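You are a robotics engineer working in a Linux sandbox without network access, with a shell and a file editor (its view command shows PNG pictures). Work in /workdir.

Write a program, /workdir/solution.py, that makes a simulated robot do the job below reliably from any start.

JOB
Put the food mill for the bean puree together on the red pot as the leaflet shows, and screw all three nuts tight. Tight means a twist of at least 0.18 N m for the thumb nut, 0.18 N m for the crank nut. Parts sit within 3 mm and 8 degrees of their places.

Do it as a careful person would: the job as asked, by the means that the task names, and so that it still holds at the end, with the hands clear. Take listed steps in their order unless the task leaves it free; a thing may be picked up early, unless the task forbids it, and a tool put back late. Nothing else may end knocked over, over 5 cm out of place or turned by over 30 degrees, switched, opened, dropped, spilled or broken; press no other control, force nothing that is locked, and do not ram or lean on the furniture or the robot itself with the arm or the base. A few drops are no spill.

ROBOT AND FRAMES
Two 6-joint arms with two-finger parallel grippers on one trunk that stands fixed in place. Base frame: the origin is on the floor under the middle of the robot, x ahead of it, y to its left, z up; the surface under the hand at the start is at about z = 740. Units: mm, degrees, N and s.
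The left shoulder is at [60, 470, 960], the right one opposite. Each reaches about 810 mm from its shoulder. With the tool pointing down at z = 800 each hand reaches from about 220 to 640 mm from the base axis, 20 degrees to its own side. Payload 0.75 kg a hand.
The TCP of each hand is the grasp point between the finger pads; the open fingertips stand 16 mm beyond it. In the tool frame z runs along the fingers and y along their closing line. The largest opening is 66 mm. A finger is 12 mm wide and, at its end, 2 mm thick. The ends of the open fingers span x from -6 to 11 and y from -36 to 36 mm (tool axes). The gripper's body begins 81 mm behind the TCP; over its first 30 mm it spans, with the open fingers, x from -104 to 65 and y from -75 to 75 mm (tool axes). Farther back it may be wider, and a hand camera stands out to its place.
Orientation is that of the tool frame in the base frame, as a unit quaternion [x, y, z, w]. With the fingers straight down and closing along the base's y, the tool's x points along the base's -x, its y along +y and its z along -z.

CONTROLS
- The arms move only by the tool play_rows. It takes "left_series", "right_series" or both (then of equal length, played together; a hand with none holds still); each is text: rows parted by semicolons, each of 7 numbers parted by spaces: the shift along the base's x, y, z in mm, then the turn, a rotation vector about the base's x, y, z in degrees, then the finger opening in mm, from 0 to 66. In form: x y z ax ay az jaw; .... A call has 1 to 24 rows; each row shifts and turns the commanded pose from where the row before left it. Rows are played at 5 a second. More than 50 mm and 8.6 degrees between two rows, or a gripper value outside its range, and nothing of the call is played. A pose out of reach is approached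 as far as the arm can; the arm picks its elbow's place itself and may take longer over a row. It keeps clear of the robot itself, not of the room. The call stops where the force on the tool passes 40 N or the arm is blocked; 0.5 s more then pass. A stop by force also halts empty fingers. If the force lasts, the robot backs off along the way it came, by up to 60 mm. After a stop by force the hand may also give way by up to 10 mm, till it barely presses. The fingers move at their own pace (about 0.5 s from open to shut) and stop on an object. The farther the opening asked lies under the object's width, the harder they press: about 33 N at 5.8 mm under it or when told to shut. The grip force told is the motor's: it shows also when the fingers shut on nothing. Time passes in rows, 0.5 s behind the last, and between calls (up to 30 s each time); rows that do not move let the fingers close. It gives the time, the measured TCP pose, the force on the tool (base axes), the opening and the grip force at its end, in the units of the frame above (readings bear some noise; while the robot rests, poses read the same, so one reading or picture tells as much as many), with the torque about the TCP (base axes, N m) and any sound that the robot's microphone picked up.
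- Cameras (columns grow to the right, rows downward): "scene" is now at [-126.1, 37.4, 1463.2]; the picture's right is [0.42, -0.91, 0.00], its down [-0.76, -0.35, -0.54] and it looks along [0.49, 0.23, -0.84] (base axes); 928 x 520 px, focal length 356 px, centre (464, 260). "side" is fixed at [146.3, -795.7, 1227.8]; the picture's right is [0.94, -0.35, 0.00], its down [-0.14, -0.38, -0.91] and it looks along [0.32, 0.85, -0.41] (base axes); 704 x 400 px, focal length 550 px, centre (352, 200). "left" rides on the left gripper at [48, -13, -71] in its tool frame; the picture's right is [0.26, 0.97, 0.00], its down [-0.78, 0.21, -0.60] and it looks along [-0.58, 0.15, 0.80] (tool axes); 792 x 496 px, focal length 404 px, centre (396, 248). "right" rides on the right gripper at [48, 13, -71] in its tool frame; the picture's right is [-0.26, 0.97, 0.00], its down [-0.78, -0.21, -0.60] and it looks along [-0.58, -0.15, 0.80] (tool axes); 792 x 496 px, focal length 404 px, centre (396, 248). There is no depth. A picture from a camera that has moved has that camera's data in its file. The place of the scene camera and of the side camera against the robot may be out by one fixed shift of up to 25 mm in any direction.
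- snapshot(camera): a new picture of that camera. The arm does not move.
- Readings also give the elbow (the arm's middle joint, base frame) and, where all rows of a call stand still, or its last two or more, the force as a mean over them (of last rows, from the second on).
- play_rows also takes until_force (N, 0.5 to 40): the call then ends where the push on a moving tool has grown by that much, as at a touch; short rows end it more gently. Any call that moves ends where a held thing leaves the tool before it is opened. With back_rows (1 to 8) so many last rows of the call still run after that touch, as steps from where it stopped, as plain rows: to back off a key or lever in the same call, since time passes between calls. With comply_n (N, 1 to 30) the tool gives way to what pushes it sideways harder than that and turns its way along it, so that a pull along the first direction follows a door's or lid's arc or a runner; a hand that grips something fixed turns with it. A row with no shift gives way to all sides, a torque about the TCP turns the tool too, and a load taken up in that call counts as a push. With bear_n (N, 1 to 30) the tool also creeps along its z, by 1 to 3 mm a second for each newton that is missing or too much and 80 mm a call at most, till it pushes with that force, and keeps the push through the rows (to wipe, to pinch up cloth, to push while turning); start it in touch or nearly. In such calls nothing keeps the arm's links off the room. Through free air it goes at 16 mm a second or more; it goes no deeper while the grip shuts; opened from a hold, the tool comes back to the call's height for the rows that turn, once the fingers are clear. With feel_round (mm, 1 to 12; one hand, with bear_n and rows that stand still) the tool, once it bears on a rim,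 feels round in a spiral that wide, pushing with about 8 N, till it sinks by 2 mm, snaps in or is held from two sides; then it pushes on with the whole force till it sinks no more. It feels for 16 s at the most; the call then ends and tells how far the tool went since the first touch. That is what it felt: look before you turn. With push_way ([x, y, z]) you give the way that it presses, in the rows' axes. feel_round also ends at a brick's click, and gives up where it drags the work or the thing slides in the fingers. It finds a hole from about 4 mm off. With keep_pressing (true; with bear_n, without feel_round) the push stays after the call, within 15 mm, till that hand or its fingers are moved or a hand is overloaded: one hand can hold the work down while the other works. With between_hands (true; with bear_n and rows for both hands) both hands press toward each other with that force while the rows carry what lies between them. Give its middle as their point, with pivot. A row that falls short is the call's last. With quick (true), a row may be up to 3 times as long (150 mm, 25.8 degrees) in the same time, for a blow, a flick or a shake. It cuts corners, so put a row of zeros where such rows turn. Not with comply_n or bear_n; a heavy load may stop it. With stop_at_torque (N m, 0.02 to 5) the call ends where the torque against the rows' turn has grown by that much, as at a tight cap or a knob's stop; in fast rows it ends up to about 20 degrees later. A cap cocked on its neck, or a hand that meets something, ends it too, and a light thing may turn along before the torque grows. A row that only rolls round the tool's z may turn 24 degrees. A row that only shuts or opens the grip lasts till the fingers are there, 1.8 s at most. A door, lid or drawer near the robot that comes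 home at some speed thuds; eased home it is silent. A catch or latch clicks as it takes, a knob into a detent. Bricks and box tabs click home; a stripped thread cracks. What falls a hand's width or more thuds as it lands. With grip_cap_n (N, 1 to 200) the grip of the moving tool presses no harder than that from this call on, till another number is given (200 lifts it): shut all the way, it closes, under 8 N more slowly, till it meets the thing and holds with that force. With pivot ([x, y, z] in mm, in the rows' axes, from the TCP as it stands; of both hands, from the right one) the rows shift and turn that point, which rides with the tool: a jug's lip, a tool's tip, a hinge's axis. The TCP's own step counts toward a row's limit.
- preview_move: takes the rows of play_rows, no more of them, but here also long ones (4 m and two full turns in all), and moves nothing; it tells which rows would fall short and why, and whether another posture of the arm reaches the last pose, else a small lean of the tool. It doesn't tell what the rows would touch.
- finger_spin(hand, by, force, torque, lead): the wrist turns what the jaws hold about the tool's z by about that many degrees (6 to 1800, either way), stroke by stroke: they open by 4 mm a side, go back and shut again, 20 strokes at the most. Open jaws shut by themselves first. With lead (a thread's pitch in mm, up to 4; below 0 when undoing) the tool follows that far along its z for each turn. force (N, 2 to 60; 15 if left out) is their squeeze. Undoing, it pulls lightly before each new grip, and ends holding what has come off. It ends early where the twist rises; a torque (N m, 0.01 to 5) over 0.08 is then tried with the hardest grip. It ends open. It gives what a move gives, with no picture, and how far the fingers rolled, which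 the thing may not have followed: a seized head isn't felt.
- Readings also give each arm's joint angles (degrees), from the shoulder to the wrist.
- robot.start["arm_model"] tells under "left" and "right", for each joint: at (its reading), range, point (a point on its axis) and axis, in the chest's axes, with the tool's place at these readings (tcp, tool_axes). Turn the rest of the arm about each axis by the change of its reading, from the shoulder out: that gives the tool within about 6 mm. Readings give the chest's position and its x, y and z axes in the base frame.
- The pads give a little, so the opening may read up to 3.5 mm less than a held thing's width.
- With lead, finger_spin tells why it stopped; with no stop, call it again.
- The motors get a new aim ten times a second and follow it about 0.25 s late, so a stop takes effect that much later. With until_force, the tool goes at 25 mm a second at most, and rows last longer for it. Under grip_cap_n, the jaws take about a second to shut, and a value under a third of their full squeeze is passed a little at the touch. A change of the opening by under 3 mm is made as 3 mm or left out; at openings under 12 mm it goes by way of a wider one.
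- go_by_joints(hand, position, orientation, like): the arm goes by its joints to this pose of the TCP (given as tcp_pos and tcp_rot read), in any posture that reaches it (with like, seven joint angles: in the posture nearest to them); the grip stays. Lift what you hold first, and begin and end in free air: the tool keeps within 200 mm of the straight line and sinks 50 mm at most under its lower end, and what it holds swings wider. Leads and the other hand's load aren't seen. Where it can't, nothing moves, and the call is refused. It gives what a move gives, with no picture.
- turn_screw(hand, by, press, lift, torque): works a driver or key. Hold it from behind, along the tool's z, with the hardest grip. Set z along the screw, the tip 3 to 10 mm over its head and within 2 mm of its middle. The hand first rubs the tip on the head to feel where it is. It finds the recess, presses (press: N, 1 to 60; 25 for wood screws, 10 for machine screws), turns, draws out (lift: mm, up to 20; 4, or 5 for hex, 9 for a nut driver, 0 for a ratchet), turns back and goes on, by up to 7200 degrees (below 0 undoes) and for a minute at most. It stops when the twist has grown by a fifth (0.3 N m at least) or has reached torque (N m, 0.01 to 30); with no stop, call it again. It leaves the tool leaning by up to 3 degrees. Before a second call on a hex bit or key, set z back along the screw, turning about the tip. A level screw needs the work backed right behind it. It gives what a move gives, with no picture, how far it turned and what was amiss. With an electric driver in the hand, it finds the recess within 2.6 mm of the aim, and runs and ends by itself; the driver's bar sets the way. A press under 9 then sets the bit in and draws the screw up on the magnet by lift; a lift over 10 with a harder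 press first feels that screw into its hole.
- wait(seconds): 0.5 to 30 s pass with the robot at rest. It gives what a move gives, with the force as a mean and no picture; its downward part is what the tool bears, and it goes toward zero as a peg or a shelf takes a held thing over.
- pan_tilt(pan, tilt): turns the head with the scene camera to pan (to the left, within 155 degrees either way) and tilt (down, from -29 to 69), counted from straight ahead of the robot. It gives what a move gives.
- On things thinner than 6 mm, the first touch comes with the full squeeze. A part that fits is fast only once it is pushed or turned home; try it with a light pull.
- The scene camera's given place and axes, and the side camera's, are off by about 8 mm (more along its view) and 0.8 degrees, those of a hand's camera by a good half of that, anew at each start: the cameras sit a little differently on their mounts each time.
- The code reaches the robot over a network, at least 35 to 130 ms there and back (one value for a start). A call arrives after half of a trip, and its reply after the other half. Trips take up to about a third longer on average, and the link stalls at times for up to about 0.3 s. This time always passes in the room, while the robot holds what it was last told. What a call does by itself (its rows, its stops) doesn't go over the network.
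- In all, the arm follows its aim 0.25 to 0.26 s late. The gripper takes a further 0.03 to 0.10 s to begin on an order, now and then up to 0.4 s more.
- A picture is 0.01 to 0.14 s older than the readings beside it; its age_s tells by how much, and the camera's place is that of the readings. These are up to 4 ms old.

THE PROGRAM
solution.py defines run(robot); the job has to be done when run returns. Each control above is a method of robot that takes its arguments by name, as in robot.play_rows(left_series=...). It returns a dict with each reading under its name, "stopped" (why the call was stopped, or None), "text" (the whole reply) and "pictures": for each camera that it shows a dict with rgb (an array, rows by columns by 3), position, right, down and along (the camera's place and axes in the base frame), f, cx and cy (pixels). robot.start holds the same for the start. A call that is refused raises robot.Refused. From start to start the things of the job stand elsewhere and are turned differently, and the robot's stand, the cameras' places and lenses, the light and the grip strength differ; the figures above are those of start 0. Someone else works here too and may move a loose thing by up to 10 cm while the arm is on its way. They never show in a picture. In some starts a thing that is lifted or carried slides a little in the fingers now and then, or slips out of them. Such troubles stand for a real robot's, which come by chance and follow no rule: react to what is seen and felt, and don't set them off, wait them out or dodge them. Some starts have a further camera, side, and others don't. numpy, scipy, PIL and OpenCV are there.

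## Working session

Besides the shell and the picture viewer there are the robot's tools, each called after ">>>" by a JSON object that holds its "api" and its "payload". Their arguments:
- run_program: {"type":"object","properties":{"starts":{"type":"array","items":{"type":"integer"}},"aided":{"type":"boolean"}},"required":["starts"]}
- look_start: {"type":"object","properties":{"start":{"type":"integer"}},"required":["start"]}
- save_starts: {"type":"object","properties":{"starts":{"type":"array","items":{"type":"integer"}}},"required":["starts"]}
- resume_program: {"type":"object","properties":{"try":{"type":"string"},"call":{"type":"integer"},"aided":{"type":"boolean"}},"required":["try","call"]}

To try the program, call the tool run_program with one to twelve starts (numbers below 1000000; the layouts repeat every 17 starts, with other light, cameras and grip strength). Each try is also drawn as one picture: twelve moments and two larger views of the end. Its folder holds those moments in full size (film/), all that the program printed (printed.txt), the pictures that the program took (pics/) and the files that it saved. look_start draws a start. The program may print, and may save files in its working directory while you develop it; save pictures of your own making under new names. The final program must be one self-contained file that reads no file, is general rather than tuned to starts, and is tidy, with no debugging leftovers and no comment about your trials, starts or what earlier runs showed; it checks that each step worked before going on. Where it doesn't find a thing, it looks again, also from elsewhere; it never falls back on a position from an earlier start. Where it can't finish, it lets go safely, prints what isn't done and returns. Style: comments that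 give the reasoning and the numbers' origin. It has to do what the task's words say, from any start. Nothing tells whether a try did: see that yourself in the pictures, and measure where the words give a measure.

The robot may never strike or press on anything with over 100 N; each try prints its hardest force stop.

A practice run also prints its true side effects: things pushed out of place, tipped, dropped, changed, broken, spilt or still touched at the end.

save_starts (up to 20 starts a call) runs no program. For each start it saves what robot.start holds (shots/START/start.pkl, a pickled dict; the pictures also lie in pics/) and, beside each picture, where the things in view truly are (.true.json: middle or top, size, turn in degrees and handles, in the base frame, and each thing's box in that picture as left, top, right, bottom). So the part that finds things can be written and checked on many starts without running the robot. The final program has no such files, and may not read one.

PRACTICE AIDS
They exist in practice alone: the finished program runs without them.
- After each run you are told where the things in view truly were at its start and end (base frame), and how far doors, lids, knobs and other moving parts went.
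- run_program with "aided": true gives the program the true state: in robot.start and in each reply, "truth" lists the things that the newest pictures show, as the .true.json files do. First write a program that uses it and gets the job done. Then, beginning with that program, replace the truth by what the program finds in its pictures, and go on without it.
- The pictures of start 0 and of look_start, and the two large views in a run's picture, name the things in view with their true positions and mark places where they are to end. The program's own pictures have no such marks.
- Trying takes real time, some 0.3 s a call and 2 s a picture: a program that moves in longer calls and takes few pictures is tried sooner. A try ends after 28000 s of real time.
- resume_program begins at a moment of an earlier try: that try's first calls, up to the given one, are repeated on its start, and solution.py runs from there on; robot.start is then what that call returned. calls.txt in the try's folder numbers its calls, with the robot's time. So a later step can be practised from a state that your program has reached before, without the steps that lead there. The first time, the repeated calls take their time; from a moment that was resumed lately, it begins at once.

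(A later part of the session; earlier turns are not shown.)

>>> {"api": "run_program", "payload": {"starts": [35,36,37,38,39,40,41,43,45,47,48,49], "aided": true}}

```text
start 35: the program ran to its end; ended at 1335 s after 636 calls; force stops 0; side effects: none; picture: runs/024_start35/film.png
truly, at the start (base frame, mm): enamel pot middle [386.0, 275.0, 782.0], turned -92.0 degrees; mill bowl middle [500.0, 660.0, 790.0], turned -94.0 degrees; sieve disc middle [647.0, -141.0, 749.0], turned -116.0 degrees; mill paddle middle [380.0, 93.0, 792.0], turned -81.0 degrees; spacer bush middle [418.0, -7.0, 761.0], turned 57.0 degrees; bridge bar middle [298.0, 515.0, 745.0], turned 57.0 degrees; crank middle [242.0, 109.0, 763.0], turned 97.0 degrees; thumb nut middle [256.0, 3.0, 749.0], turned 168.0 degrees; thumb nut middle [404.0, -86.0, 749.0], turned -4.0 degrees; crank nut middle [524.0, -145.0, 751.0], turned -169.0 degrees; leaflet middle [693.0, 178.0, 873.0], turned -80.0 degrees
truly, at the end (base frame, mm): enamel pot middle [309.0, 260.0, 782.0], turned -95.0 degrees; mill bowl middle [309.0, 261.0, 817.0], turned -95.0 degrees; sieve disc middle [308.0, 262.0, 779.0], turned -105.0 degrees; mill paddle middle [308.0, 262.0, 825.0], turned -94.0 degrees; spacer bush middle [308.0, 261.0, 824.0], turned 6.0 degrees; bridge bar middle [308.0, 262.0, 850.0], turned -95.0 degrees; crank middle [306.0, 228.0, 879.0], turned -94.0 degrees; thumb nut middle [318.0, 374.0, 864.0], turned 65.0 degrees; thumb nut middle [299.0, 149.0, 864.0], turned 78.0 degrees; crank nut middle [278.0, 106.0, 751.0], turned 168.0 degrees; rice pan middle [312.0, -464.0, 761.0], turned -90.0 degrees; pan rack middle [330.0, -654.0, 796.0], turned -90.0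 degrees; bean pan middle [510.0, -448.0, 761.0], turned -90.0 degrees; small inner pot middle [560.0, -654.0, 810.0], turned -90.0 degrees
Trouble with the crank nut: no way is found to take up the crank nut.
Trouble with the crank nut: no way is found to take up the crank nut.
Trouble with the crank nut: no way is found to take up the crank nut.
Trouble with the crank nut: no way is found to take up the crank nut.
Trouble with the crank nut: no way is found to take up the crank nut.
Trouble with the crank nut: no way is found to take up the crank nut.
Not done: crank nut.

start 36: the program ran to its end; ended at 1756 s after 811 calls; force stops 0; side effects: none; picture: runs/024_start36/film.png
truly, at the start (base frame, mm): enamel pot middle [490.0, 64.0, 782.0], turned -89.0 degrees; mill bowl middle [541.0, 361.0, 790.0], turned -92.0 degrees; sieve disc middle [428.0, -386.0, 749.0], turned 148.0 degrees; mill paddle middle [556.0, -179.0, 792.0], turned -172.0 degrees; spacer bush middle [435.0, -149.0, 761.0], turned 113.0 degrees; bridge bar middle [392.0, 315.0, 745.0], turned -93.0 degrees; crank middle [298.0, 151.0, 763.0], turned 171.0 degrees; thumb nut middle [312.0, -47.0, 749.0], turned 158.0 degrees; thumb nut middle [286.0, -106.0, 749.0], turned -38.0 degrees; crank nut middle [368.0, -134.0, 751.0], turned 102.0 degrees
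truly, at the end (base frame, mm): enamel pot middle [385.0, 166.0, 782.0], turned -90.0 degrees; mill bowl middle [386.0, 165.0, 817.0], turned -93.0 degrees; sieve disc middle [387.0, 164.0, 779.0], turned -123.0 degrees; mill paddle middle [386.0, 164.0, 825.0], turned -97.0 degrees; spacer bush middle [386.0, 164.0, 824.0], turned -21.0 degrees; bridge bar middle [386.0, 164.0, 850.0], turned 87.0 degrees; crank middle [387.0, 130.0, 879.0], turned -90.0 degrees; thumb nut middle [391.0, 278.0, 864.0], turned -87.0 degrees; thumb nut middle [380.0, 52.0, 864.0], turned 110.0 degrees; crank nut middle [386.0, 164.0, 876.0], turned 153.0 degrees; rice pan middle [362.0, -664.0, 761.0], turned -90.0 degrees; bean pan middle [560.0, -648.0, 761.0], turned -90.0 degrees; pan rack middle [380.0, -854.0, 796.0], turned -90.0 degrees
Trouble with the paddle: the left arm was stopped: stopped in row 8 (left hand): the held thing left the tool; the commanded pose is now the measured one.
The mill is together and tight.

start 37: the program ran to its end; ended at 1379 s after 686 calls; force stops 0; side effects: none; picture: runs/024_start37/film.png
truly, at the start (base frame, mm): enamel pot middle [519.0, 190.0, 782.0], turned -84.0 degrees; mill bowl middle [535.0, 493.0, 790.0], turned 85.0 degrees; sieve disc middle [594.0, -218.0, 749.0], turned 172.0 degrees; mill paddle middle [561.0, -38.0, 792.0], turned -124.0 degrees; spacer bush middle [351.0, -222.0, 761.0], turned 14.0 degrees; bridge bar middle [333.0, 455.0, 745.0], turned 89.0 degrees; crank middle [312.0, 162.0, 763.0], turned -108.0 degrees; thumb nut middle [368.0, -73.0, 749.0], turned 4.0 degrees; thumb nut middle [425.0, -224.0, 749.0], turned -80.0 degrees; crank nut middle [449.0, -59.0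, 751.0], turned 164.0 degrees
truly, at the end (base frame, mm): enamel pot middle [500.0, 195.0, 782.0], turned -107.0 degrees; mill bowl middle [502.0, 195.0, 817.0], turned 72.0 degrees; sieve disc middle [502.0, 194.0, 779.0], turned -100.0 degrees; mill paddle middle [501.0, 194.0, 825.0], turned -123.0 degrees; spacer bush middle [501.0, 194.0, 824.0], turned 85.0 degrees; bridge bar middle [502.0, 195.0, 850.0], turned 72.0 degrees; crank middle [487.0, 164.0, 879.0], turned -116.0 degrees; thumb nut middle [537.0, 303.0, 864.0], turned -57.0 degrees; thumb nut middle [467.0, 88.0, 864.0], turned 107.0 degrees; crank nut middle [502.0, 194.0, 876.0], turned -148.0 degrees; rice pan middle [362.0, -564.0, 761.0], turned -90.0 degrees; pan rack middle [380.0, -754.0, 796.0], turned -90.0 degrees; bean pan middle [560.0, -548.0, 761.0], turned -90.0 degrees; small inner pot middle [610.0, -754.0, 810.0], turned -90.0 degrees
Trouble with the crank nut: the crank nut is not where it was.
The mill is together and tight.

start 38: the program ran to its end; ended at 886 s after 439 calls; force stops 6, the hardest at 52 N; side effects: none; picture: runs/024_start38/film.png
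truly, at the start (base frame, mm): enamel pot middle [555.0, 130.0, 782.0], turned -87.0 degrees; mill bowl middle [601.0, 411.0, 790.0], turned 92.0 degrees; sieve disc middle [649.0, -291.0, 749.0], turned -25.0 degrees; mill paddle middle [624.0, -76.0, 792.0], turned -44.0 degrees; spacer bush middle [324.0, -215.0, 761.0], turned 157.0 degrees; bridge bar middle [390.0, 415.0, 745.0], turned -54.0 degrees; crank middle [383.0, 137.0, 763.0], turned -81.0 degrees; thumb nut middle [525.0, -267.0, 749.0], turned 120.0 degrees; thumb nut middle [346.0, -282.0, 749.0], turned -120.0 degrees; crank nut middle [500.0, -116.0, 751.0], turned -126.0 degrees
truly, at the end (base frame, mm): enamel pot middle [389.0, 173.0, 782.0], turned -88.0 degrees; mill bowl middle [391.0, 172.0, 817.0], turned 91.0 degrees; sieve disc middle [391.0, 172.0, 779.0], turned 72.0 degrees; mill paddle middle [391.0, 173.0, 825.0], turned -91.0 degrees; spacer bush middle [391.0, 174.0, 824.0], turned 156.0 degrees; bridge bar middle [391.0, 172.0, 850.0], turned 92.0 degrees; crank middle [431.0, 550.0, 763.0], turned -80.0 degrees; thumb nut middle [525.0, -267.0, 749.0], turned 120.0 degrees; thumb nut middle [346.0, -282.0, 749.0], turned -120.0 degrees; crank nut middle [500.0, -116.0, 751.0], turned -126.0 degrees; rice pan middle [412.0, -614.0, 761.0], turned -90.0 degrees; pan rack middle [430.0, -804.0, 796.0], turned -90.0 degrees; bean pan middle [610.0, -598.0, 761.0], turned -90.0 degrees
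Trouble with the thumb nut: the right arm was stopped: stopped in row 4 (right hand): the force on the tool passed its limit at 40 N (the readings are from after the stop); the commanded pose is now the measured one.
Trouble with the thumb nut: the right arm was stopped: stopped in row 4 (right hand): the force on the tool passed its limit at 46 N (the readings are from after the stop); the commanded pose is now the measured one.
Trouble with the thumb nut: the right arm was stopped: stopped in row 4 (right hand): the force on the tool passed its limit at 52 N (the readings are from after the stop); the commanded pose is now the measured one.
Trouble with the thumb nut: the right arm was stopped: stopped in row 4 (right hand): the force on the tool passed its limit at 43 N (the readings are from after the stop); the commanded pose is now the measured one.
Trouble with the thumb nut: the right arm was stopped: stopped in row 7 (right hand): the force on the tool passed its limit at 44 N (the readings are from after the stop); the commanded pose is now the measured one.
Trouble with the thumb nut: the right arm was stopped: stopped in row 4 (right hand): the force on the tool passed its limit at 44 N (the readings are from after the stop); the commanded pose is now the measured one.
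Not done: thumb nut, thumb nut, crank, crank nut.

start 39: the program ran to its end; ended at 1872 s after 889 calls; force stops 0; side effects: none; picture: runs/024_start39/film.png
truly, at the start (base frame, mm): enamel pot middle [516.0, 2.0, 782.0], turned -108.0 degrees; mill bowl middle [652.0, 342.0, 790.0], turned -9.0 degrees; sieve disc middle [584.0, -314.0, 749.0], turned -107.0 degrees; mill paddle middle [329.0, -381.0, 792.0], turned -99.0 degrees; spacer bush middle [313.0, -159.0, 761.0], turned 113.0 degrees; bridge bar middle [371.0, 286.0, 745.0], turned -96.0 degrees; crank middle [267.0, 50.0, 763.0], turned 119.0 degrees; thumb nut middle [426.0, -349.0, 749.0], turned 111.0 degrees; thumb nut middle [319.0, -237.0, 749.0], turned -37.0 degrees; crank nut middle [440.0, -172.0, 751.0], turned -50.0 degrees
truly, at the end (base frame, mm): enamel pot middle [407.0, 145.0, 782.0], turned -112.0 degrees; mill bowl middle [409.0, 146.0, 817.0], turned -115.0 degrees; sieve disc middle [410.0, 146.0, 779.0], turned -117.0 degrees; mill paddle middle [409.0, 145.0, 825.0], turned -120.0 degrees; spacer bush middle [409.0, 145.0, 824.0], turned 82.0 degrees; bridge bar middle [409.0, 146.0, 850.0], turned -115.0 degrees; crank middle [397.0, 115.0, 879.0], turned -113.0 degrees; thumb nut middle [360.0, 44.0, 864.0], turned -63.0 degrees; thumb nut middle [457.0, 248.0, 864.0], turned -77.0 degrees; crank nut middle [409.0, 145.0, 876.0], turned 54.0 degrees; rice pan middle [362.0, -764.0, 761.0], turned -90.0 degrees; bean pan middle [560.0, -748.0, 761.0], turned -90.0 degrees
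The mill is together and tight.

start 40: the program ran to its end; ended at 1755 s after 916 calls; force stops 0; side effects: none; picture: runs/024_start40/film.png
truly, at the start (base frame, mm): enamel pot middle [541.0, 115.0, 782.0], turned 0.0 degrees; mill bowl middle [562.0, 456.0, 790.0], turned 173.0 degrees; sieve disc middle [567.0, -338.0, 749.0], turned -131.0 degrees; mill paddle middle [558.0, -105.0, 792.0], turned -60.0 degrees; spacer bush middle [352.0, -413.0, 761.0], turned 47.0 degrees; bridge bar middle [345.0, 365.0, 745.0], turned 89.0 degrees; crank middle [291.0, 138.0, 763.0], turned 69.0 degrees; thumb nut middle [314.0, -166.0, 749.0], turned -137.0 degrees; thumb nut middle [417.0, -372.0, 749.0], turned -119.0 degrees; crank nut middle [346.0, -110.0, 751.0], turned -59.0 degrees; rice pan middle [362.0, -664.0, 761.0], turned -90.0 degrees; bean pan middle [560.0, -648.0, 761.0], turned -90.0 degrees
truly, at the end (base frame, mm): enamel pot middle [458.0, 139.0, 782.0], turned 38.0 degrees; mill bowl middle [459.0, 139.0, 817.0], turned -163.0 degrees; sieve disc middle [460.0, 140.0, 779.0], turned -127.0 degrees; mill paddle middle [459.0, 140.0, 825.0], turned -158.0 degrees; spacer bush middle [460.0, 140.0, 824.0], turned 160.0 degrees; bridge bar middle [459.0, 139.0, 850.0], turned -163.0 degrees; crank middle [291.0, 138.0, 763.0], turned 69.0 degrees; thumb nut middle [351.0, 105.0, 864.0], turned 143.0 degrees; thumb nut middle [474.0, 395.0, 753.0], turned 24.0 degrees; crank nut middle [346.0, -110.0, 751.0], turned -59.0 degrees; rice pan middle [362.0, -664.0, 761.0], turned -90.0 degrees; bean pan middle [560.0, -648.0, 761.0], turned -90.0 degrees; pan rack middle [380.0, -854.0, 796.0], turned -90.0 degrees
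Trouble with the bridge bar: the bridge bar does not go on to its seat.
Trouble with the thumb nut: the thumb nut is not seen on its thread.
Trouble with the thumb nut: the thumb nut could not be taken up.
Trouble with the thumb nut: the thumb nut could not be taken up.
Trouble with the thumb nut: the thumb nut could not be taken up.
Trouble with the thumb nut: the thumb nut is not seen in the fingers.
Trouble with the thumb nut: the thumb nut is not seen in the fingers.
Not done: thumb nut, crank, crank nut.

start 41: the program ran to its end; ended at 1230 s after 589 calls; force stops 0; side effects: none; picture: runs/024_start41/film.png
truly, at the start (base frame, mm): enamel pot middle [422.0, 83.0, 782.0], turned -88.0 degrees; mill bowl middle [463.0, 405.0, 790.0], turned -99.0 degrees; sieve disc middle [289.0, -367.0, 749.0], turned -91.0 degrees; mill paddle middle [560.0, -98.0, 792.0], turned -87.0 degrees; spacer bush middle [539.0, -268.0, 761.0], turned 104.0 degrees; bridge bar middle [268.0, 360.0, 745.0], turned 113.0 degrees; crank middle [294.0, -100.0, 763.0], turned 57.0 degrees; thumb nut middle [250.0, 72.0, 749.0], turned -1.0 degrees; thumb nut middle [450.0, -231.0, 749.0], turned -2.0 degrees; crank nut middle [579.0, -211.0, 751.0], turned 136.0 degrees; leaflet middle [730.0, 54.0, 873.0], turned -90.0 degrees; bean pan middle [510.0, -648.0, 761.0], turned -90.0 degrees; rice pan middle [312.0, -664.0, 761.0], turned -90.0 degrees
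truly, at the end (base frame, mm): enamel pot middle [394.0, 141.0, 782.0], turned -87.0 degrees; mill bowl middle [395.0, 139.0, 817.0], turned -87.0 degrees; sieve disc middle [395.0, 139.0, 779.0], turned -47.0 degrees; mill paddle middle [395.0, 139.0, 825.0], turned -89.0 degrees; spacer bush middle [395.0, 140.0, 824.0], turned -80.0 degrees; bridge bar middle [394.0, 139.0, 850.0], turned -87.0 degrees; crank middle [294.0, -100.0, 763.0], turned 57.0 degrees; thumb nut middle [388.0, 252.0, 864.0], turned -42.0 degrees; thumb nut middle [401.0, 26.0, 870.0], turned -35.0 degrees; crank nut middle [579.0, -211.0, 751.0], turned 136.0 degrees; rice pan middle [312.0, -664.0, 761.0], turned -90.0 degrees; bean pan middle [510.0, -648.0, 761.0], turned -90.0 degrees; pan rack middle [330.0, -854.0, 796.0], turned -90.0 degrees
Trouble with the sieve disc: the right arm was stopped: stopped in row 6 (right hand): the held thing left the tool; the commanded pose is now the measured one.
Trouble with the bridge bar: the bridge bar does not go on to its seat.
Trouble with the thumb nut: the thumb nut is not seen on its thread.
Trouble with the thumb nut: the thumb nut is not where it was.
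Trouble with the thumb nut: the thumb nut is not where it was.
Trouble with the thumb nut: the thumb nut is not where it was.
Trouble with the thumb nut: the thumb nut is not where it was.
Trouble with the thumb nut: the thumb nut is not where it was.
Not done: thumb nut, crank, crank nut.

start 43: the program ran to its end; ended at 1548 s after 712 calls; force stops 0; side effects: none; picture: runs/024_start43/film.png
truly, at the start (base frame, mm): enamel pot middle [457.0, 261.0, 782.0], turned -81.0 degrees; mill bowl middle [479.0, 578.0, 790.0], turned -96.0 degrees; sieve disc middle [463.0, -130.0, 749.0], turned -153.0 degrees; mill paddle middle [263.0, -229.0, 792.0], turned -138.0 degrees; spacer bush middle [598.0, -37.0, 761.0], turned 63.0 degrees; bridge bar middle [270.0, 548.0, 745.0], turned 100.0 degrees; crank middle [395.0, 58.0, 763.0], turned 146.0 degrees; thumb nut middle [278.0, 72.0, 749.0], turned -92.0 degrees; thumb nut middle [289.0, 8.0, 749.0], turned 93.0 degrees; crank nut middle [279.0, -60.0, 751.0], turned -77.0 degrees; leaflet middle [732.0, 331.0, 873.0], turned -87.0 degrees
truly, at the end (base frame, mm): enamel pot middle [425.0, 215.0, 782.0], turned -80.0 degrees; mill bowl middle [427.0, 215.0, 817.0], turned -80.0 degrees; sieve disc middle [428.0, 216.0, 779.0], turned -161.0 degrees; mill paddle middle [427.0, 215.0, 825.0], turned -85.0 degrees; spacer bush middle [428.0, 215.0, 824.0], turned 146.0 degrees; bridge bar middle [427.0, 216.0, 850.0], turned 100.0 degrees; crank middle [434.0, 183.0, 879.0], turned -78.0 degrees; thumb nut middle [407.0, 326.0, 864.0], turned -92.0 degrees; thumb nut middle [447.0, 104.0, 864.0], turned -93.0 degrees; crank nut middle [427.0, 215.0, 876.0], turned -34.0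 degrees; rice pan middle [312.0, -514.0, 761.0], turned -90.0 degrees; pan rack middle [330.0, -704.0, 796.0], turned -90.0 degrees; bean pan middle [510.0, -498.0, 761.0], turned -90.0 degrees; small inner pot middle [560.0, -704.0, 810.0], turned -90.0 degrees
Trouble with the sieve disc: the sieve disc is not seen lying on its seat.
Trouble with the paddle: the left arm was stopped: stopped in row 10 (left hand): the held thing left the tool; the commanded pose is now the measured one.
Trouble with the crank: the left arm was stopped: stopped in row 9 (left hand): the held thing left the tool; the commanded pose is now the measured one.
The mill is together and tight.

start 45: the program ran to its end; ended at 925 s after 435 calls; force stops 5, the hardest at 44 N; side effects: mill bridge is still touched; mill nut1 is still touched; picture: runs/024_start45/film.png
truly, at the start (base frame, mm): enamel pot middle [551.0, 195.0, 782.0], turned -86.0 degrees; mill bowl middle [561.0, 525.0, 790.0], turned 66.0 degrees; sieve disc middle [508.0, -265.0, 749.0], turned -77.0 degrees; mill paddle middle [495.0, -16.0, 792.0], turned -24.0 degrees; spacer bush middle [326.0, 217.0, 761.0], turned 105.0 degrees; bridge bar middle [332.0, 397.0, 745.0], turned 84.0 degrees; crank middle [368.0, -85.0, 763.0], turned 100.0 degrees; thumb nut middle [358.0, -204.0, 749.0], turned 92.0 degrees; thumb nut middle [387.0, 41.0, 749.0], turned -108.0 degrees; crank nut middle [537.0, -142.0, 751.0], turned -121.0 degrees
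truly, at the end (base frame, mm): enamel pot middle [444.0, 389.0, 782.0], turned -86.0 degrees; mill bowl middle [438.0, 393.0, 849.0], turned 109.0 degrees; sieve disc middle [442.0, 382.0, 814.0], turned 29.0 degrees; mill paddle middle [437.0, 397.0, 857.0], turned -81.0 degrees; spacer bush middle [437.0, 398.0, 855.0], turned 97.0 degrees; bridge bar middle [435.0, 406.0, 880.0], turned -71.0 degrees; crank middle [440.0, 496.0, 763.0], turned -170.0 degrees; thumb nut middle [358.0, -204.0, 749.0], turned 92.0 degrees; thumb nut middle [399.0, 511.0, 858.0], turned 17.0 degrees; crank nut middle [537.0, -142.0, 751.0], turned -121.0 degrees; rice pan middle [412.0, -564.0, 761.0], turned -90.0 degrees; pan rack middle [430.0, -754.0, 796.0], turned -90.0 degrees; bean pan middle [610.0, -548.0, 761.0], turned -90.0 degrees
Trouble with the thumb nut: the thumb nut is not seen on its thread.
Trouble with the thumb nut: the thumb nut does not go on to its seat.
Trouble with the thumb nut: the left arm was stopped: stopped in row 7 (left hand): the force on the tool passed its limit at 40 N (the readings are from after the stop); the commanded pose is now the measured one.
Trouble with the thumb nut: the left arm was stopped: stopped in row 7 (left hand): the force on the tool passed its limit at 43 N (the readings are from after the stop); the commanded pose is now the measured one.
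Trouble with the thumb nut: the left arm was stopped: stopped in row 7 (left hand): the force on the tool passed its limit at 44 N (the readings are from after the stop); the commanded pose is now the measured one.
Trouble with the thumb nut: the left arm was stopped: stopped in row 7 (left hand): the force on the tool passed its limit at 42 N (the readings are from after the stop); the commanded pose is now the measured one.
The hands may not be clear: the left arm was stopped: stopped in row 7 (left hand): the force on the tool passed its limit at 41 N (the readings are from after the stop); the commanded pose is now the measured one.
Not done: thumb nut, thumb nut, crank, crank nut.

start 47: the program ran to its end; ended at 740 s after 358 calls; force stops 0; side effects: none; picture: runs/024_start47/film.png
truly, at the start (base frame, mm): enamel pot middle [538.0, 220.0, 782.0], turned -88.0 degrees; mill bowl middle [569.0, 507.0, 790.0], turned 91.0 degrees; sieve disc middle [578.0, -158.0, 749.0], turned -115.0 degrees; mill paddle middle [571.0, 17.0, 792.0], turned 47.0 degrees; spacer bush middle [327.0, -48.0, 761.0], turned 63.0 degrees; bridge bar middle [340.0, 543.0, 745.0], turned -99.0 degrees; crank middle [336.0, 101.0, 763.0], turned 168.0 degrees; thumb nut middle [354.0, 168.0, 749.0], turned 105.0 degrees; thumb nut middle [343.0, -212.0, 749.0], turned -142.0 degrees; crank nut middle [442.0, -157.0, 751.0], turned 138.0 degrees
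truly, at the end (base frame, mm): enamel pot middle [465.0, 205.0, 782.0], turned -99.0 degrees; mill bowl middle [466.0, 203.0, 817.0], turned 80.0 degrees; sieve disc middle [467.0, 203.0, 779.0], turned -60.0 degrees; mill paddle middle [466.0, 202.0, 825.0], turned -100.0 degrees; spacer bush middle [467.0, 202.0, 824.0], turned 67.0 degrees; bridge bar middle [466.0, 202.0, 850.0], turned 79.0 degrees; crank middle [365.0, 457.0, 763.0], turned -125.0 degrees; thumb nut middle [354.0, 168.0, 749.0], turned 105.0 degrees; thumb nut middle [343.0, -212.0, 749.0], turned -142.0 degrees; crank nut middle [442.0, -157.0, 751.0], turned 138.0 degrees; rice pan middle [412.0, -514.0, 761.0], turned -90.0 degrees; pan rack middle [430.0, -704.0, 796.0], turned -90.0 degrees; bean pan middle [610.0, -498.0, 761.0], turned -90.0 degrees; small inner pot middle [660.0, -704.0, 810.0], turned -90.0 degrees
Trouble with the thumb nut: no way is found to take up the thumb nut.
Trouble with the thumb nut: no way is found to take up the thumb nut.
Trouble with the thumb nut: no way is found to take up the thumb nut.
Trouble with the thumb nut: no way is found to take up the thumb nut.
Trouble with the thumb nut: no way is found to take up the thumb nut.
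Trouble with the thumb nut: no way is found to take up the thumb nut.
Not done: thumb nut, thumb nut, crank, crank nut.

start 48: the program ran to its end; ended at 1087 s after 535 calls; force stops 0; side effects: none; picture: runs/024_start48/film.png
truly, at the start (base frame, mm): enamel pot middle [517.0, 263.0, 782.0], turned -84.0 degrees; mill bowl middle [480.0, 583.0, 790.0], turned 94.0 degrees; sieve disc middle [310.0, -152.0, 749.0], turned 47.0 degrees; mill paddle middle [588.0, 33.0, 792.0], turned -122.0 degrees; spacer bush middle [340.0, 36.0, 761.0], turned -169.0 degrees; bridge bar middle [316.0, 405.0, 745.0], turned -91.0 degrees; crank middle [320.0, 96.0, 763.0], turned 10.0 degrees; thumb nut middle [538.0, -137.0, 749.0], turned 4.0 degrees; thumb nut middle [429.0, 67.0, 749.0], turned -176.0 degrees; crank nut middle [379.0, -24.0, 751.0], turned -124.0 degrees
truly, at the end (base frame, mm): enamel pot middle [434.0, 220.0, 782.0], turned -80.0 degrees; mill bowl middle [428.0, 227.0, 825.0], turned 98.0 degrees; sieve disc middle [425.0, 229.0, 788.0], turned 85.0 degrees; mill paddle middle [429.0, 224.0, 833.0], turned -88.0 degrees; spacer bush middle [430.0, 224.0, 831.0], turned -122.0 degrees; bridge bar middle [432.0, 223.0, 858.0], turned 98.0 degrees; crank middle [320.0, 96.0, 763.0], turned 10.0 degrees; thumb nut middle [298.0, 7.0, 749.0], turned 62.0 degrees; thumb nut middle [417.0, 334.0, 884.0], turned 116.0 degrees; crank nut middle [379.0, -24.0, 751.0], turned -124.0 degrees; rice pan middle [362.0, -514.0, 761.0], turned -90.0 degrees; pan rack middle [380.0, -704.0, 796.0], turned -90.0 degrees; bean pan middle [560.0, -498.0, 761.0], turned -90.0 degrees; small inner pot middle [610.0, -704.0, 810.0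], turned -90.0 degrees
Trouble with the thumb nut: the left arm was stopped: stopped in row 1 (left hand): the held thing left the tool; the commanded pose is now the measured one.
Trouble with the thumb nut: the left arm was stopped: stopped in row 9 (left hand): the held thing left the tool; the commanded pose is now the measured one.
Trouble with the thumb nut: the bridge bar is not where it was.
Trouble with the thumb nut: the left arm was stopped: stopped in row 8 (left hand): the held thing left the tool; the commanded pose is now the measured one.
Trouble with the thumb nut: the left arm was stopped: stopped in row 8 (left hand): the held thing left the tool; the commanded pose is now the measured one.
Trouble with the thumb nut: the left arm was stopped: stopped in row 8 (left hand): the held thing left the tool; the commanded pose is now the measured one.
Not done: thumb nut, thumb nut, crank, crank nut.

start 49: the program ran to its end; ended at 1539 s after 761 calls; force stops 0; side effects: none; picture: runs/024_start49/film.png
truly, at the start (base frame, mm): enamel pot middle [525.0, 84.0, 782.0], turned -83.0 degrees; mill bowl middle [505.0, 410.0, 790.0], turned -96.0 degrees; sieve disc middle [575.0, -320.0, 749.0], turned -166.0 degrees; mill paddle middle [525.0, -123.0, 792.0], turned -28.0 degrees; spacer bush middle [370.0, -115.0, 761.0], turned 26.0 degrees; bridge bar middle [311.0, 361.0, 745.0], turned -89.0 degrees; crank middle [330.0, 65.0, 763.0], turned -43.0 degrees; thumb nut middle [376.0, -278.0, 749.0], turned -47.0 degrees; thumb nut middle [322.0, -378.0, 749.0], turned 74.0 degrees; crank nut middle [400.0, -185.0, 751.0], turned -2.0 degrees
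truly, at the end (base frame, mm): enamel pot middle [418.0, 161.0, 782.0], turned -98.0 degrees; mill bowl middle [419.0, 160.0, 817.0], turned -93.0 degrees; sieve disc middle [420.0, 160.0, 779.0], turned -75.0 degrees; mill paddle middle [419.0, 159.0, 825.0], turned -98.0 degrees; spacer bush middle [420.0, 159.0, 824.0], turned 46.0 degrees; bridge bar middle [419.0, 160.0, 850.0], turned 87.0 degrees; crank middle [419.0, 126.0, 879.0], turned -91.0 degrees; thumb nut middle [426.0, 273.0, 864.0], turned 0.0 degrees; thumb nut middle [413.0, 47.0, 864.0], turned -137.0 degrees; crank nut middle [420.0, 160.0, 876.0], turned 152.0 degrees; rice pan middle [362.0, -664.0, 761.0], turned -90.0 degrees; bean pan middle [560.0, -648.0, 761.0], turned -90.0 degrees; pan rack middle [380.0, -854.0, 796.0], turned -90.0 degrees
The mill is together and tight.
```

```bash
cd /workdir; ls; wc -l src/*.py dev/*.py; ls runs | tail -20
```

```text
build.py
dev
old
pics
runs
shots
solution.py
src
start0
   106 src/a_geometry.py
   103 src/b_shapes.py
   164 src/c_parts.py
   187 src/d_vision.py
   241 src/e_world.py
   178 src/f_arm.py
   162 src/g_find.py
   235 src/h_plan.py
   389 src/i_hands.py
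   306 src/j_mill.py
   192 src/k_nuts.py
   124 src/l_pot.py
    82 src/m_job.py
    52 dev/base0.py
    72 dev/dims.py
    31 dev/fit0.py
    47 dev/fitdims.py
    14 dev/fs.py
    67 dev/hooks.py
    13 dev/kin0.py
    17 dev/layouts.py
    22 dev/lib.py
     9 dev/lm.py
   158 dev/mock.py
    14 dev/mont.py
     9 dev/runpics.py
    22 dev/servo.py
    65 dev/sievecal.py
    27 dev/sim.py
     7 dev/surv.py
    72 dev/t1.py
    19 dev/t2.py
    36 dev/t3.py
    14 dev/t4.py
    24 dev/t_find.py
    25 dev/t_find2.py
    31 dev/t_held.py
    21 dev/t_loc.py
     7 dev/t_prev.py
    20 dev/t_servo.py
    30 dev/t_surv.py
    17 dev/t_survey.py
  3431 total
021_start13
021_start3
021_start9
022_start3
023_start0
023_start10
023_start12
023_start8
024_start35
024_start36
024_start37
024_start38
024_start39
024_start40
024_start41
024_start43
024_start45
024_start47
024_start48
024_start49
```

```bash
cd /workdir; cat src/a_geometry.py src/b_shapes.py src/c_parts.py
```

```text
import copy
import functools

import cv2
import numpy as np

RAD = np.pi / 180
UP = np.array([0., 0., 1.])


# ----------------------------------------------------------------------------------------
# Geometry. Poses are 4x4 matrices in mm; a small change of pose is a 6-vector (mm, degrees).
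# ----------------------------------------------------------------------------------------

def norm(v):
    return float(np.linalg.norm(v))


def wrap(angle, period=360.):
    return (angle + period / 2) % period - period / 2


def bearing(v):
    return float(np.degrees(np.arctan2(v[1], v[0])))


def heading(angle):
    return np.array([np.cos(angle * RAD), np.sin(angle * RAD), 0.])


def circle(radius, z, count=8):
    return np.array([radius * heading(360 * i / count) + z * UP for i in range(count)])


def ramp(value, zero_at, one_at):
    return np.clip((value - zero_at) / (one_at - zero_at), 0, 1)


def pose(place=(0, 0, 0), turn=(0, 0, 0)):
    """The pose at `place`, turned by the rotation vector `turn`."""
    T = np.eye(4)
    T[:3, :3] = cv2.Rodrigues(np.asarray(turn, float) * RAD)[0]
    T[:3, 3] = place
    return T


def upright(place, yaw=0.):
    return pose(place, (0, 0, yaw))


def inv(T):
    out = np.eye(4)
    out[:3, :3] = T[:3, :3].T
    out[:3, 3] = -T[:3, :3].T @ T[:3, 3]
    return out


def rotvec(R):
    """Rotation vector of a rotation matrix, exact also for tiny angles."""
    axis = np.array([R[2, 1] - R[1, 2], R[0, 2] - R[2, 0], R[1, 0] - R[0, 1]]) / 2
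    sine, cosine = norm(axis), (np.trace(R) - 1) / 2
    if cosine < -0.9:
        return cv2.Rodrigues(np.ascontiguousarray(R))[0].ravel() / RAD
    return axis / max(sine, 1e-12) * np.arctan2(sine, cosine) / RAD


def nudged(T, change):
    """T after a change given in its own axes."""
    return T @ pose(change[:3], change[3:])


def change_between(A, B):
    """The change, in A's axes, that leads from A to B."""
    D = inv(A) @ B
    return np.r_[D[:3, 3], rotvec(D[:3, :3])]


def blend(A, B, share):
    return nudged(A, share * change_between(A, B))


def shifted(T, shift):
    """T moved along the base's axes."""
    return pose(shift) @ T


def carried(T, points):
    return np.asarray(points, float) @ T[:3, :3].T + T[:3, 3]


def yaw_of(T):
    return bearing(T[:3, 0])


def righted(T):
    return upright(T[:3, 3], yaw_of(T))


def lean_of(T):
    return float(np.degrees(np.arccos(np.clip(T[2, 2], -1, 1))))


def from_quaternion(place, q):
    q = np.asarray(q, float)
    sine = max(norm(q[:3]), 1e-12)
    return pose(place, q[:3] / sine * 2 * np.arctan2(sine, q[3]) / RAD)


# ----------------------------------------------------------------------------------------
# Models of the parts: their visible edges, and the surfaces that hide edges.
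# ----------------------------------------------------------------------------------------

class Shape:
    """A part in its own frame: z up from its underside, on its axis or main hole."""

    def __init__(self, spacing):
        self.spacing = spacing                  # mm between the sampled edge points
        self.points, self.tangents, self.radii = np.zeros((0, 3)), np.zeros((0, 3)), np.zeros(0)
        self.walls, self.cones, self.blocks = [], [], []

    def curve(self, points, rounded=0.):
        """A sharp edge along the points, or the axis of a tube or fillet of radius `rounded`."""
        points = np.asarray(points, float)
        for side in ((1, -1) if rounded else (0,)):
            self.points = np.vstack([self.points, (points[1:] + points[:-1]) / 2])
            self.tangents = np.vstack([self.tangents, np.diff(points, axis=0)])
            self.radii = np.r_[self.radii, np.full(len(points) - 1, side * rounded)]
        return self

    def steps(self, length, least=2):
        return max(least, int(round(length / self.spacing))) + 1

    def line(self, a, b, rounded=0.):
        return self.curve(np.linspace(a, b, self.steps(round(norm(np.subtract(a, b))))), rounded)

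    def ring(self, radius, z, x=0., rounded=0.):
        angle = np.linspace(0, 2 * np.pi, self.steps(6.3 * round(radius), 14))
        radius = radius / np.cos(angle[1] / 2)  # the chords' middles then lie on the circle
        return self.curve(np.c_[x + radius * np.cos(angle), radius * np.sin(angle), z + 0 * angle],
                          rounded)

    def frame(self, x0, x1, half, z, rounded=0.):
        corners = [(x0, -half, z), (x1, -half, z), (x1, half, z), (x0, half, z)]
        for i in range(4):
            self.line(corners[i - 1], corners[i], rounded)
        return self

    def turned(self, profile, rings=(), walls=(), x=0.):
        """A surface of revolution through the (radius, z) points of `profile`. Of these,
        `rings` make a circular edge, and the stretches that start at `walls` an outline."""
        for i, (a, b) in enumerate(zip(profile, profile[1:])):
            self.cones.append((x, *a, *b))
            if i in walls:
                self.walls.append(self.cones[-1])
        for i in rings:
            self.ring(*profile[i], x)
        return self

    def block(self, x0, x1, half, z0, z1):
        self.blocks.append(np.array([[x0, -half, z0], [x1, half, z1]], float))
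        return self

    def edges(self, eye):
        """Points and directions of all edges and of the outlines as seen from `eye`."""
        aside = np.cross(self.tangents, eye - self.points)
        aside *= (self.radii / (np.linalg.norm(aside, axis=1) + 1e-9))[:, None]
        points, tangents = [self.points + aside], [self.tangents]
        for x, r0, z0, r1, z1 in self.walls:
            slope = (r1 - r0) / (z1 - z0)
            offset = eye[:2] - (x, 0)
            cosine = (r0 + slope * (eye[2] - z0)) / max(norm(offset), 1e-6)
            if abs(cosine) >= 1:
                continue
            share = np.linspace(0.1, 0.9, self.steps(round(abs(z1 - z0)), 4))[:, None]
            for side in (1, -1):
                out = heading(bearing(offset) + side * np.arccos(cosine) / RAD)
                a, b = r0 * out + (x, 0, z0), r1 * out + (x, 0, z1)
                points.append(a + share * (b - a))
                tangents.append(0 * share + (b - a))
        tangents = np.vstack(tangents)
        return np.vstack(points), tangents / np.linalg.norm(tangents, axis=1)[:, None]

    def hides(self, points, eye):
        """Which of the points (in this frame) lie behind one of the surfaces."""
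        ray = eye - points
        length = np.linalg.norm(ray, axis=1)
        start = 0.8 / length                    # a surface doesn't hide its own edge
        hidden = np.zeros(len(points), bool)
        with np.errstate(divide='ignore', invalid='ignore'):
            for x, r0, z0, r1, z1 in self.cones:
                p = points[:, :2] - (x, 0)
                if abs(z1 - z0) < 1e-6:
                    t = (z0 - points[:, 2]) / ray[:, 2]
                    r = np.linalg.norm(p + t[:, None] * ray[:, :2], axis=1)
                    hidden |= (t > start) & (t < 1) & (r > min(r0, r1)) & (r < max(r0, r1))
                    continue
                slope = (r1 - r0) / (z1 - z0)
                r, dr = r0 + slope * (points[:, 2] - z0), slope * ray[:, 2]
                a = (ray[:, :2] ** 2).sum(1) - dr ** 2
                b = (p * ray[:, :2]).sum(1) - r * dr
                root = np.sqrt(b * b - a * ((p ** 2).sum(1) - r ** 2))
                for t in ((root - b) / a, (-root - b) / a):
                    z = points[:, 2] + t * ray[:, 2]
                    hidden |= (t > start) & (t < 1) & (z > min(z0, z1)) & (z < max(z0, z1))
            for box in self.blocks:
                t = (box[:, None] - points) / ray
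                enter, leave = t.min(0).max(1), t.max(0).min(1)
                hidden |= (leave > np.maximum(enter, 0) + start) & (enter < 1)
        return hidden


# ----------------------------------------------------------------------------------------
# The parts. All sizes were measured by fitting these models to pictures from many sides.
# ----------------------------------------------------------------------------------------

class Part:
    """`bodies` are upright rings (x, y, inner radius, outer radius, top) that enclose it.
    `period` is the turn after which it looks the same, 0 if it is round."""

    def __init__(self, name, shape, bodies, period=0, grips=()):
        self.name, self.shape, self.period, self.grips = name, shape, period, grips
        self.bodies = np.array(bodies, float)
        self.height = self.bodies[:, 4].max()


class Grip:
    """The fingertips reach down to `place` on the part and find it `width` thick. They close
    at the angle `yaw` to the part's y axis, or at any angle if that is None."""

    def __init__(self, place, width, yaw=None, spare=12, on_axis=False, for_fitting=True):
        self.place, self.width, self.spare = np.array(place, float), width, spare
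        self.yaws = range(0, 360, 15) if yaw is None else (yaw, yaw + 180)
        self.pad, self.for_fitting = PAD * (not on_axis, 1, 1), for_fitting
        self.opening = width + 2 * spare

    def agrees(self, width):
        """Whether the shut fingers read this grip's width; the pads give by up to 3.5 mm."""
        return max(self.width - 4.5, 0.8) < width < self.width + 3.5


def pot_shape():
    shape = Shape(7.).turned([(0, 0), (84, 0), (95, 11), (94.8, 84), (92.3, 85), (90, 85),
                              (89, 5), (0, 5)], rings=(4,), walls=(2,)).ring(94, 84.2, rounded=.8)
    shape.spacing = 4.
    for y in (1, -1):
        shape.line((-16, y * 118, 70.3), (16, y * 118, 70.3), rounded=5)
        for x in (1, -1):
            shape.line((x * 27.3, y * 97, 69), (x * 24.3, y * 112, 70.3), rounded=5)
    return shape


def bowl_shape():
    shape = Shape(7.).turned([(51.8, 2.8), (61.2, 2.8), (85.4, 60.9), (93.7, 60.9), (93.7, 77.5),
                              (96, 77.5), (96, 58.3), (87.3, 58.3), (64, 0)],
                             rings=(0, 1, 2, 4, 5, 6), walls=(5, 7))
    shape.spacing = 4.
    for x in (1, -1):
        shape.block(*sorted((x * 98, x * 147)), 11.2, 64.7, 76.2)
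        for z in (75.5, 65.4):
            shape.line((x * 146.1, -10, z), (x * 146.1, 10, z), rounded=1.7)
            for y in (10.5, -10.5):
                shape.line((x * 100, y, z), (x * 145, y, z), rounded=1.7)
        shape.turned([(3.1, 77.2), (3.1, 99.3), (2.4, 100), (0, 100)], rings=(2,), walls=(0,),
                     x=x * STUD)
    return shape


def sieve_shape():
    return Shape(4.).turned([(59.5, 0), (59.5, 3.2), (5.9, 3.2), (5.9, 18), (4.7, 19), (0, 19)],
                            rings=(1, 4), walls=(2,))


def paddle_shape():
    """A blade that winds up by 22 mm, a hub, a round shaft, a square and a thread."""
    shape, share = Shape(4.), np.linspace(0, 1, 70)
    blade = np.array([heading(1 + 333 * s) for s in share])
    rise = np.outer(1 + 21.9 * share, UP)
    shape.curve(56.2 * blade + rise)
    for end in (0, -1):
        shape.line(18 * blade[end] + rise[end], 54 * blade[end] + rise[end])
    shape.spacing = 3.
    shape.turned([(0, 0), (58, 0)])
    shape.turned([(14.5, 2), (14.5, 20), (14.5, 27.9), (13.3, 29.1), (6.3, 29.1), (6.3, 81.9),
                  (4.5, 81.9), (4.5, 90), (3.1, 90), (3.1, 103.4), (2.3, 104.1), (0, 104.1)],
                 rings=(5, 10), walls=(1, 4, 8)).ring(13.3, 27.9, rounded=1.2)
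    for x, y in ((4.5, 4.5), (4.5, -4.5), (-4.5, 4.5), (-4.5, -4.5)):
        shape.line((x, y, 83), (x, y, 89))
    return shape.frame(-4.5, 4.5, 4.5, 90)


def bush_shape():
    return Shape(2.5).turned([(12.15, 0), (12.15, 41), (6.95, 41), (6.95, 0)], rings=(0, 1, 2),
                             walls=(0,))


def bar_shape():
    shape = Shape(5.).frame(-127.1, 127.1, 13.2, 10).block(-127, 127, 13.2, 0, 10)
    return shape.ring(7, 10).ring(3.65, 10, STUD).ring(3.65, 10, -STUD)


def crank_shape():
    shape = Shape(3.).frame(-14.1, 80.1, 12.1, 8.6).block(-14.1, 80.1, 12.1, 0, 8.6)
    shape.turned([(7.3, 8.6), (11.7, 16), (13.1, 38), (8, 46), (0, 46)], rings=(3,),
                 walls=(0, 1), x=KNOB).ring(6.2, 38, KNOB, rounded=6.9)
    shape.spacing = 2.
    return shape.frame(-4.85, 4.85, 4.85, 8.6)


def nut_shape(radius, height):
    """A cylinder with a rounded top. Its thin ribs widen it, but not at its lower edge."""
    return Shape(2.).turned([(0, 0), (radius, 0), (radius + .7, height - 4), (radius - 2.1, height),
                             (0, height)], rings=(1,), walls=(1,)).ring(radius - 3, height - 3,
                                                                        rounded=3)


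def leaflet_shape():
    """A board that leans back."""
    shape, corners = Shape(14.), [(-211, -92, 0), (211, -92, 0), (211, 65, 257), (-211, 65, 257)]
    for i in range(4):
        shape.line(corners[i - 1], corners[i])
    return shape


def finger_shape(opening):
    """The sharp edges of both fingers near their tips, in the tool's frame."""
    shape = Shape(2.)
    for side in (1, -1):
        front, back, inner, outer, shoulder = (
            np.array([x, side * (y + opening / 2), z]) for x, y, z in (
                (7.8, 0, 16.2), (-1.8, 0, 16.2), (-17.2, 4.3, -26.6), (7.8, 2.5, 16.2),
                (13.5, 14.3, -11.3)))
        shape.curve(np.linspace(front, back, 8)[1:-1])
        shape.curve(np.linspace(back, inner, 20)[1:]).curve(np.linspace(outer, shoulder, 16)[1:])
    return shape


STUD, KNOB, FINGERTIP = 113.1, 66.8, 16.2
PAD = np.array([1.5, 0, 9])                     # the middle of what the pads hold, tool frame

POT = Part('pot', pot_shape(), [(0, 0, 88, 95, 85), (0, 0, 0, 89, 5)] + [
    (x, y, 0, 18, 76) for x in (-16, 16) for y in (-107, 107)], 180)
POT_RIM = Grip((0, 92.3, 60), 6, yaw=0)
# Pinched by its thin rim, the bowl would lever weak fingers open. So they span from the inside
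# of the rim to the end of a handle, and friction bears its weight's moment over 54 mm.
BOWL = Part('mill bowl', bowl_shape(), [(0, 0, 93, 96, 78), (0, 0, 84, 96, 61), (0, 0, 72, 96, 45)]
            + [(s * x, 0, 0, 15, 78) for x in (108, 122, 136) for s in (1, -1)]
            + [(s * STUD, 0, 0, 5, 100) for s in (1, -1)], 180,
            [Grip((x, 0, 65), 54, yaw=90, spare=6) for x in (120.7, -120.7)])
SIEVE = Part('sieve disc', sieve_shape(), [(0, 0, 0, 60, 3), (0, 0, 0, 6, 19)], 0,
             [Grip((0, 0, 5.5), 12)])
PADDLE = Part('paddle', paddle_shape(), [(0, 0, 0, 57, 24), (0, 0, 0, 15, 29), (0, 0, 0, 7, 104)],
              360, [Grip((0, 0, 50), 12.5)])
BUSH = Part('spacer bush', bush_shape(), [(0, 0, 0, 12, 41)], 0, [Grip((0, 0, 19), 24)])
BAR = Part('bridge bar', bar_shape(), [(x, 0, 0, 16, 10) for x in np.linspace(-116, 116, 13)], 180,
           [Grip((0, 0, 2), 26, yaw=0, spare=8)])
CRANK = Part('crank', crank_shape(), [(x, 0, 0, 15, 9) for x in (-3, 15, 33, 51, 69)]
             + [(KNOB, 0, 0, 13.5, 46)], 360,
             [Grip((28, 0, 2), 24, yaw=0, spare=8), Grip((KNOB, 0, 20), 26, for_fitting=False)])
# The wrist will spin the nuts, so they are gripped right on its axis.
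THUMB_NUT = Part('thumb nut', nut_shape(13, 18.5), [(0, 0, 0, 13.5, 19)], 0,
                 [Grip((0, 0, 3.5), 26, on_axis=True)])
CRANK_NUT = Part('crank nut', nut_shape(14, 21.5), [(0, 0, 0, 14.5, 22)], 0,
                 [Grip((0, 0, 4.5), 28, on_axis=True)])
LEAFLET = Part('leaflet', leaflet_shape(), [(x, 30 * step - 92, 0, 30, 49 * step)
                                            for x in np.linspace(-185, 185, 10)
                                            for step in range(1, 6)], 360)

# Heights of the undersides above the table once the mill is together: the bowl's step lies on
# the pot's rim, and each further part on the one before.
BOWL_SEAT = 85 - 58.3
SEAT = {BOWL: BOWL_SEAT, SIEVE: BOWL_SEAT + 2.8, PADDLE: BOWL_SEAT + 6, BUSH: BOWL_SEAT + 35.8,
        BAR: BOWL_SEAT + 78, THUMB_NUT: BOWL_SEAT + 88, CRANK: BOWL_SEAT + 88.8,
        CRANK_NUT: BOWL_SEAT + 97.6}
```

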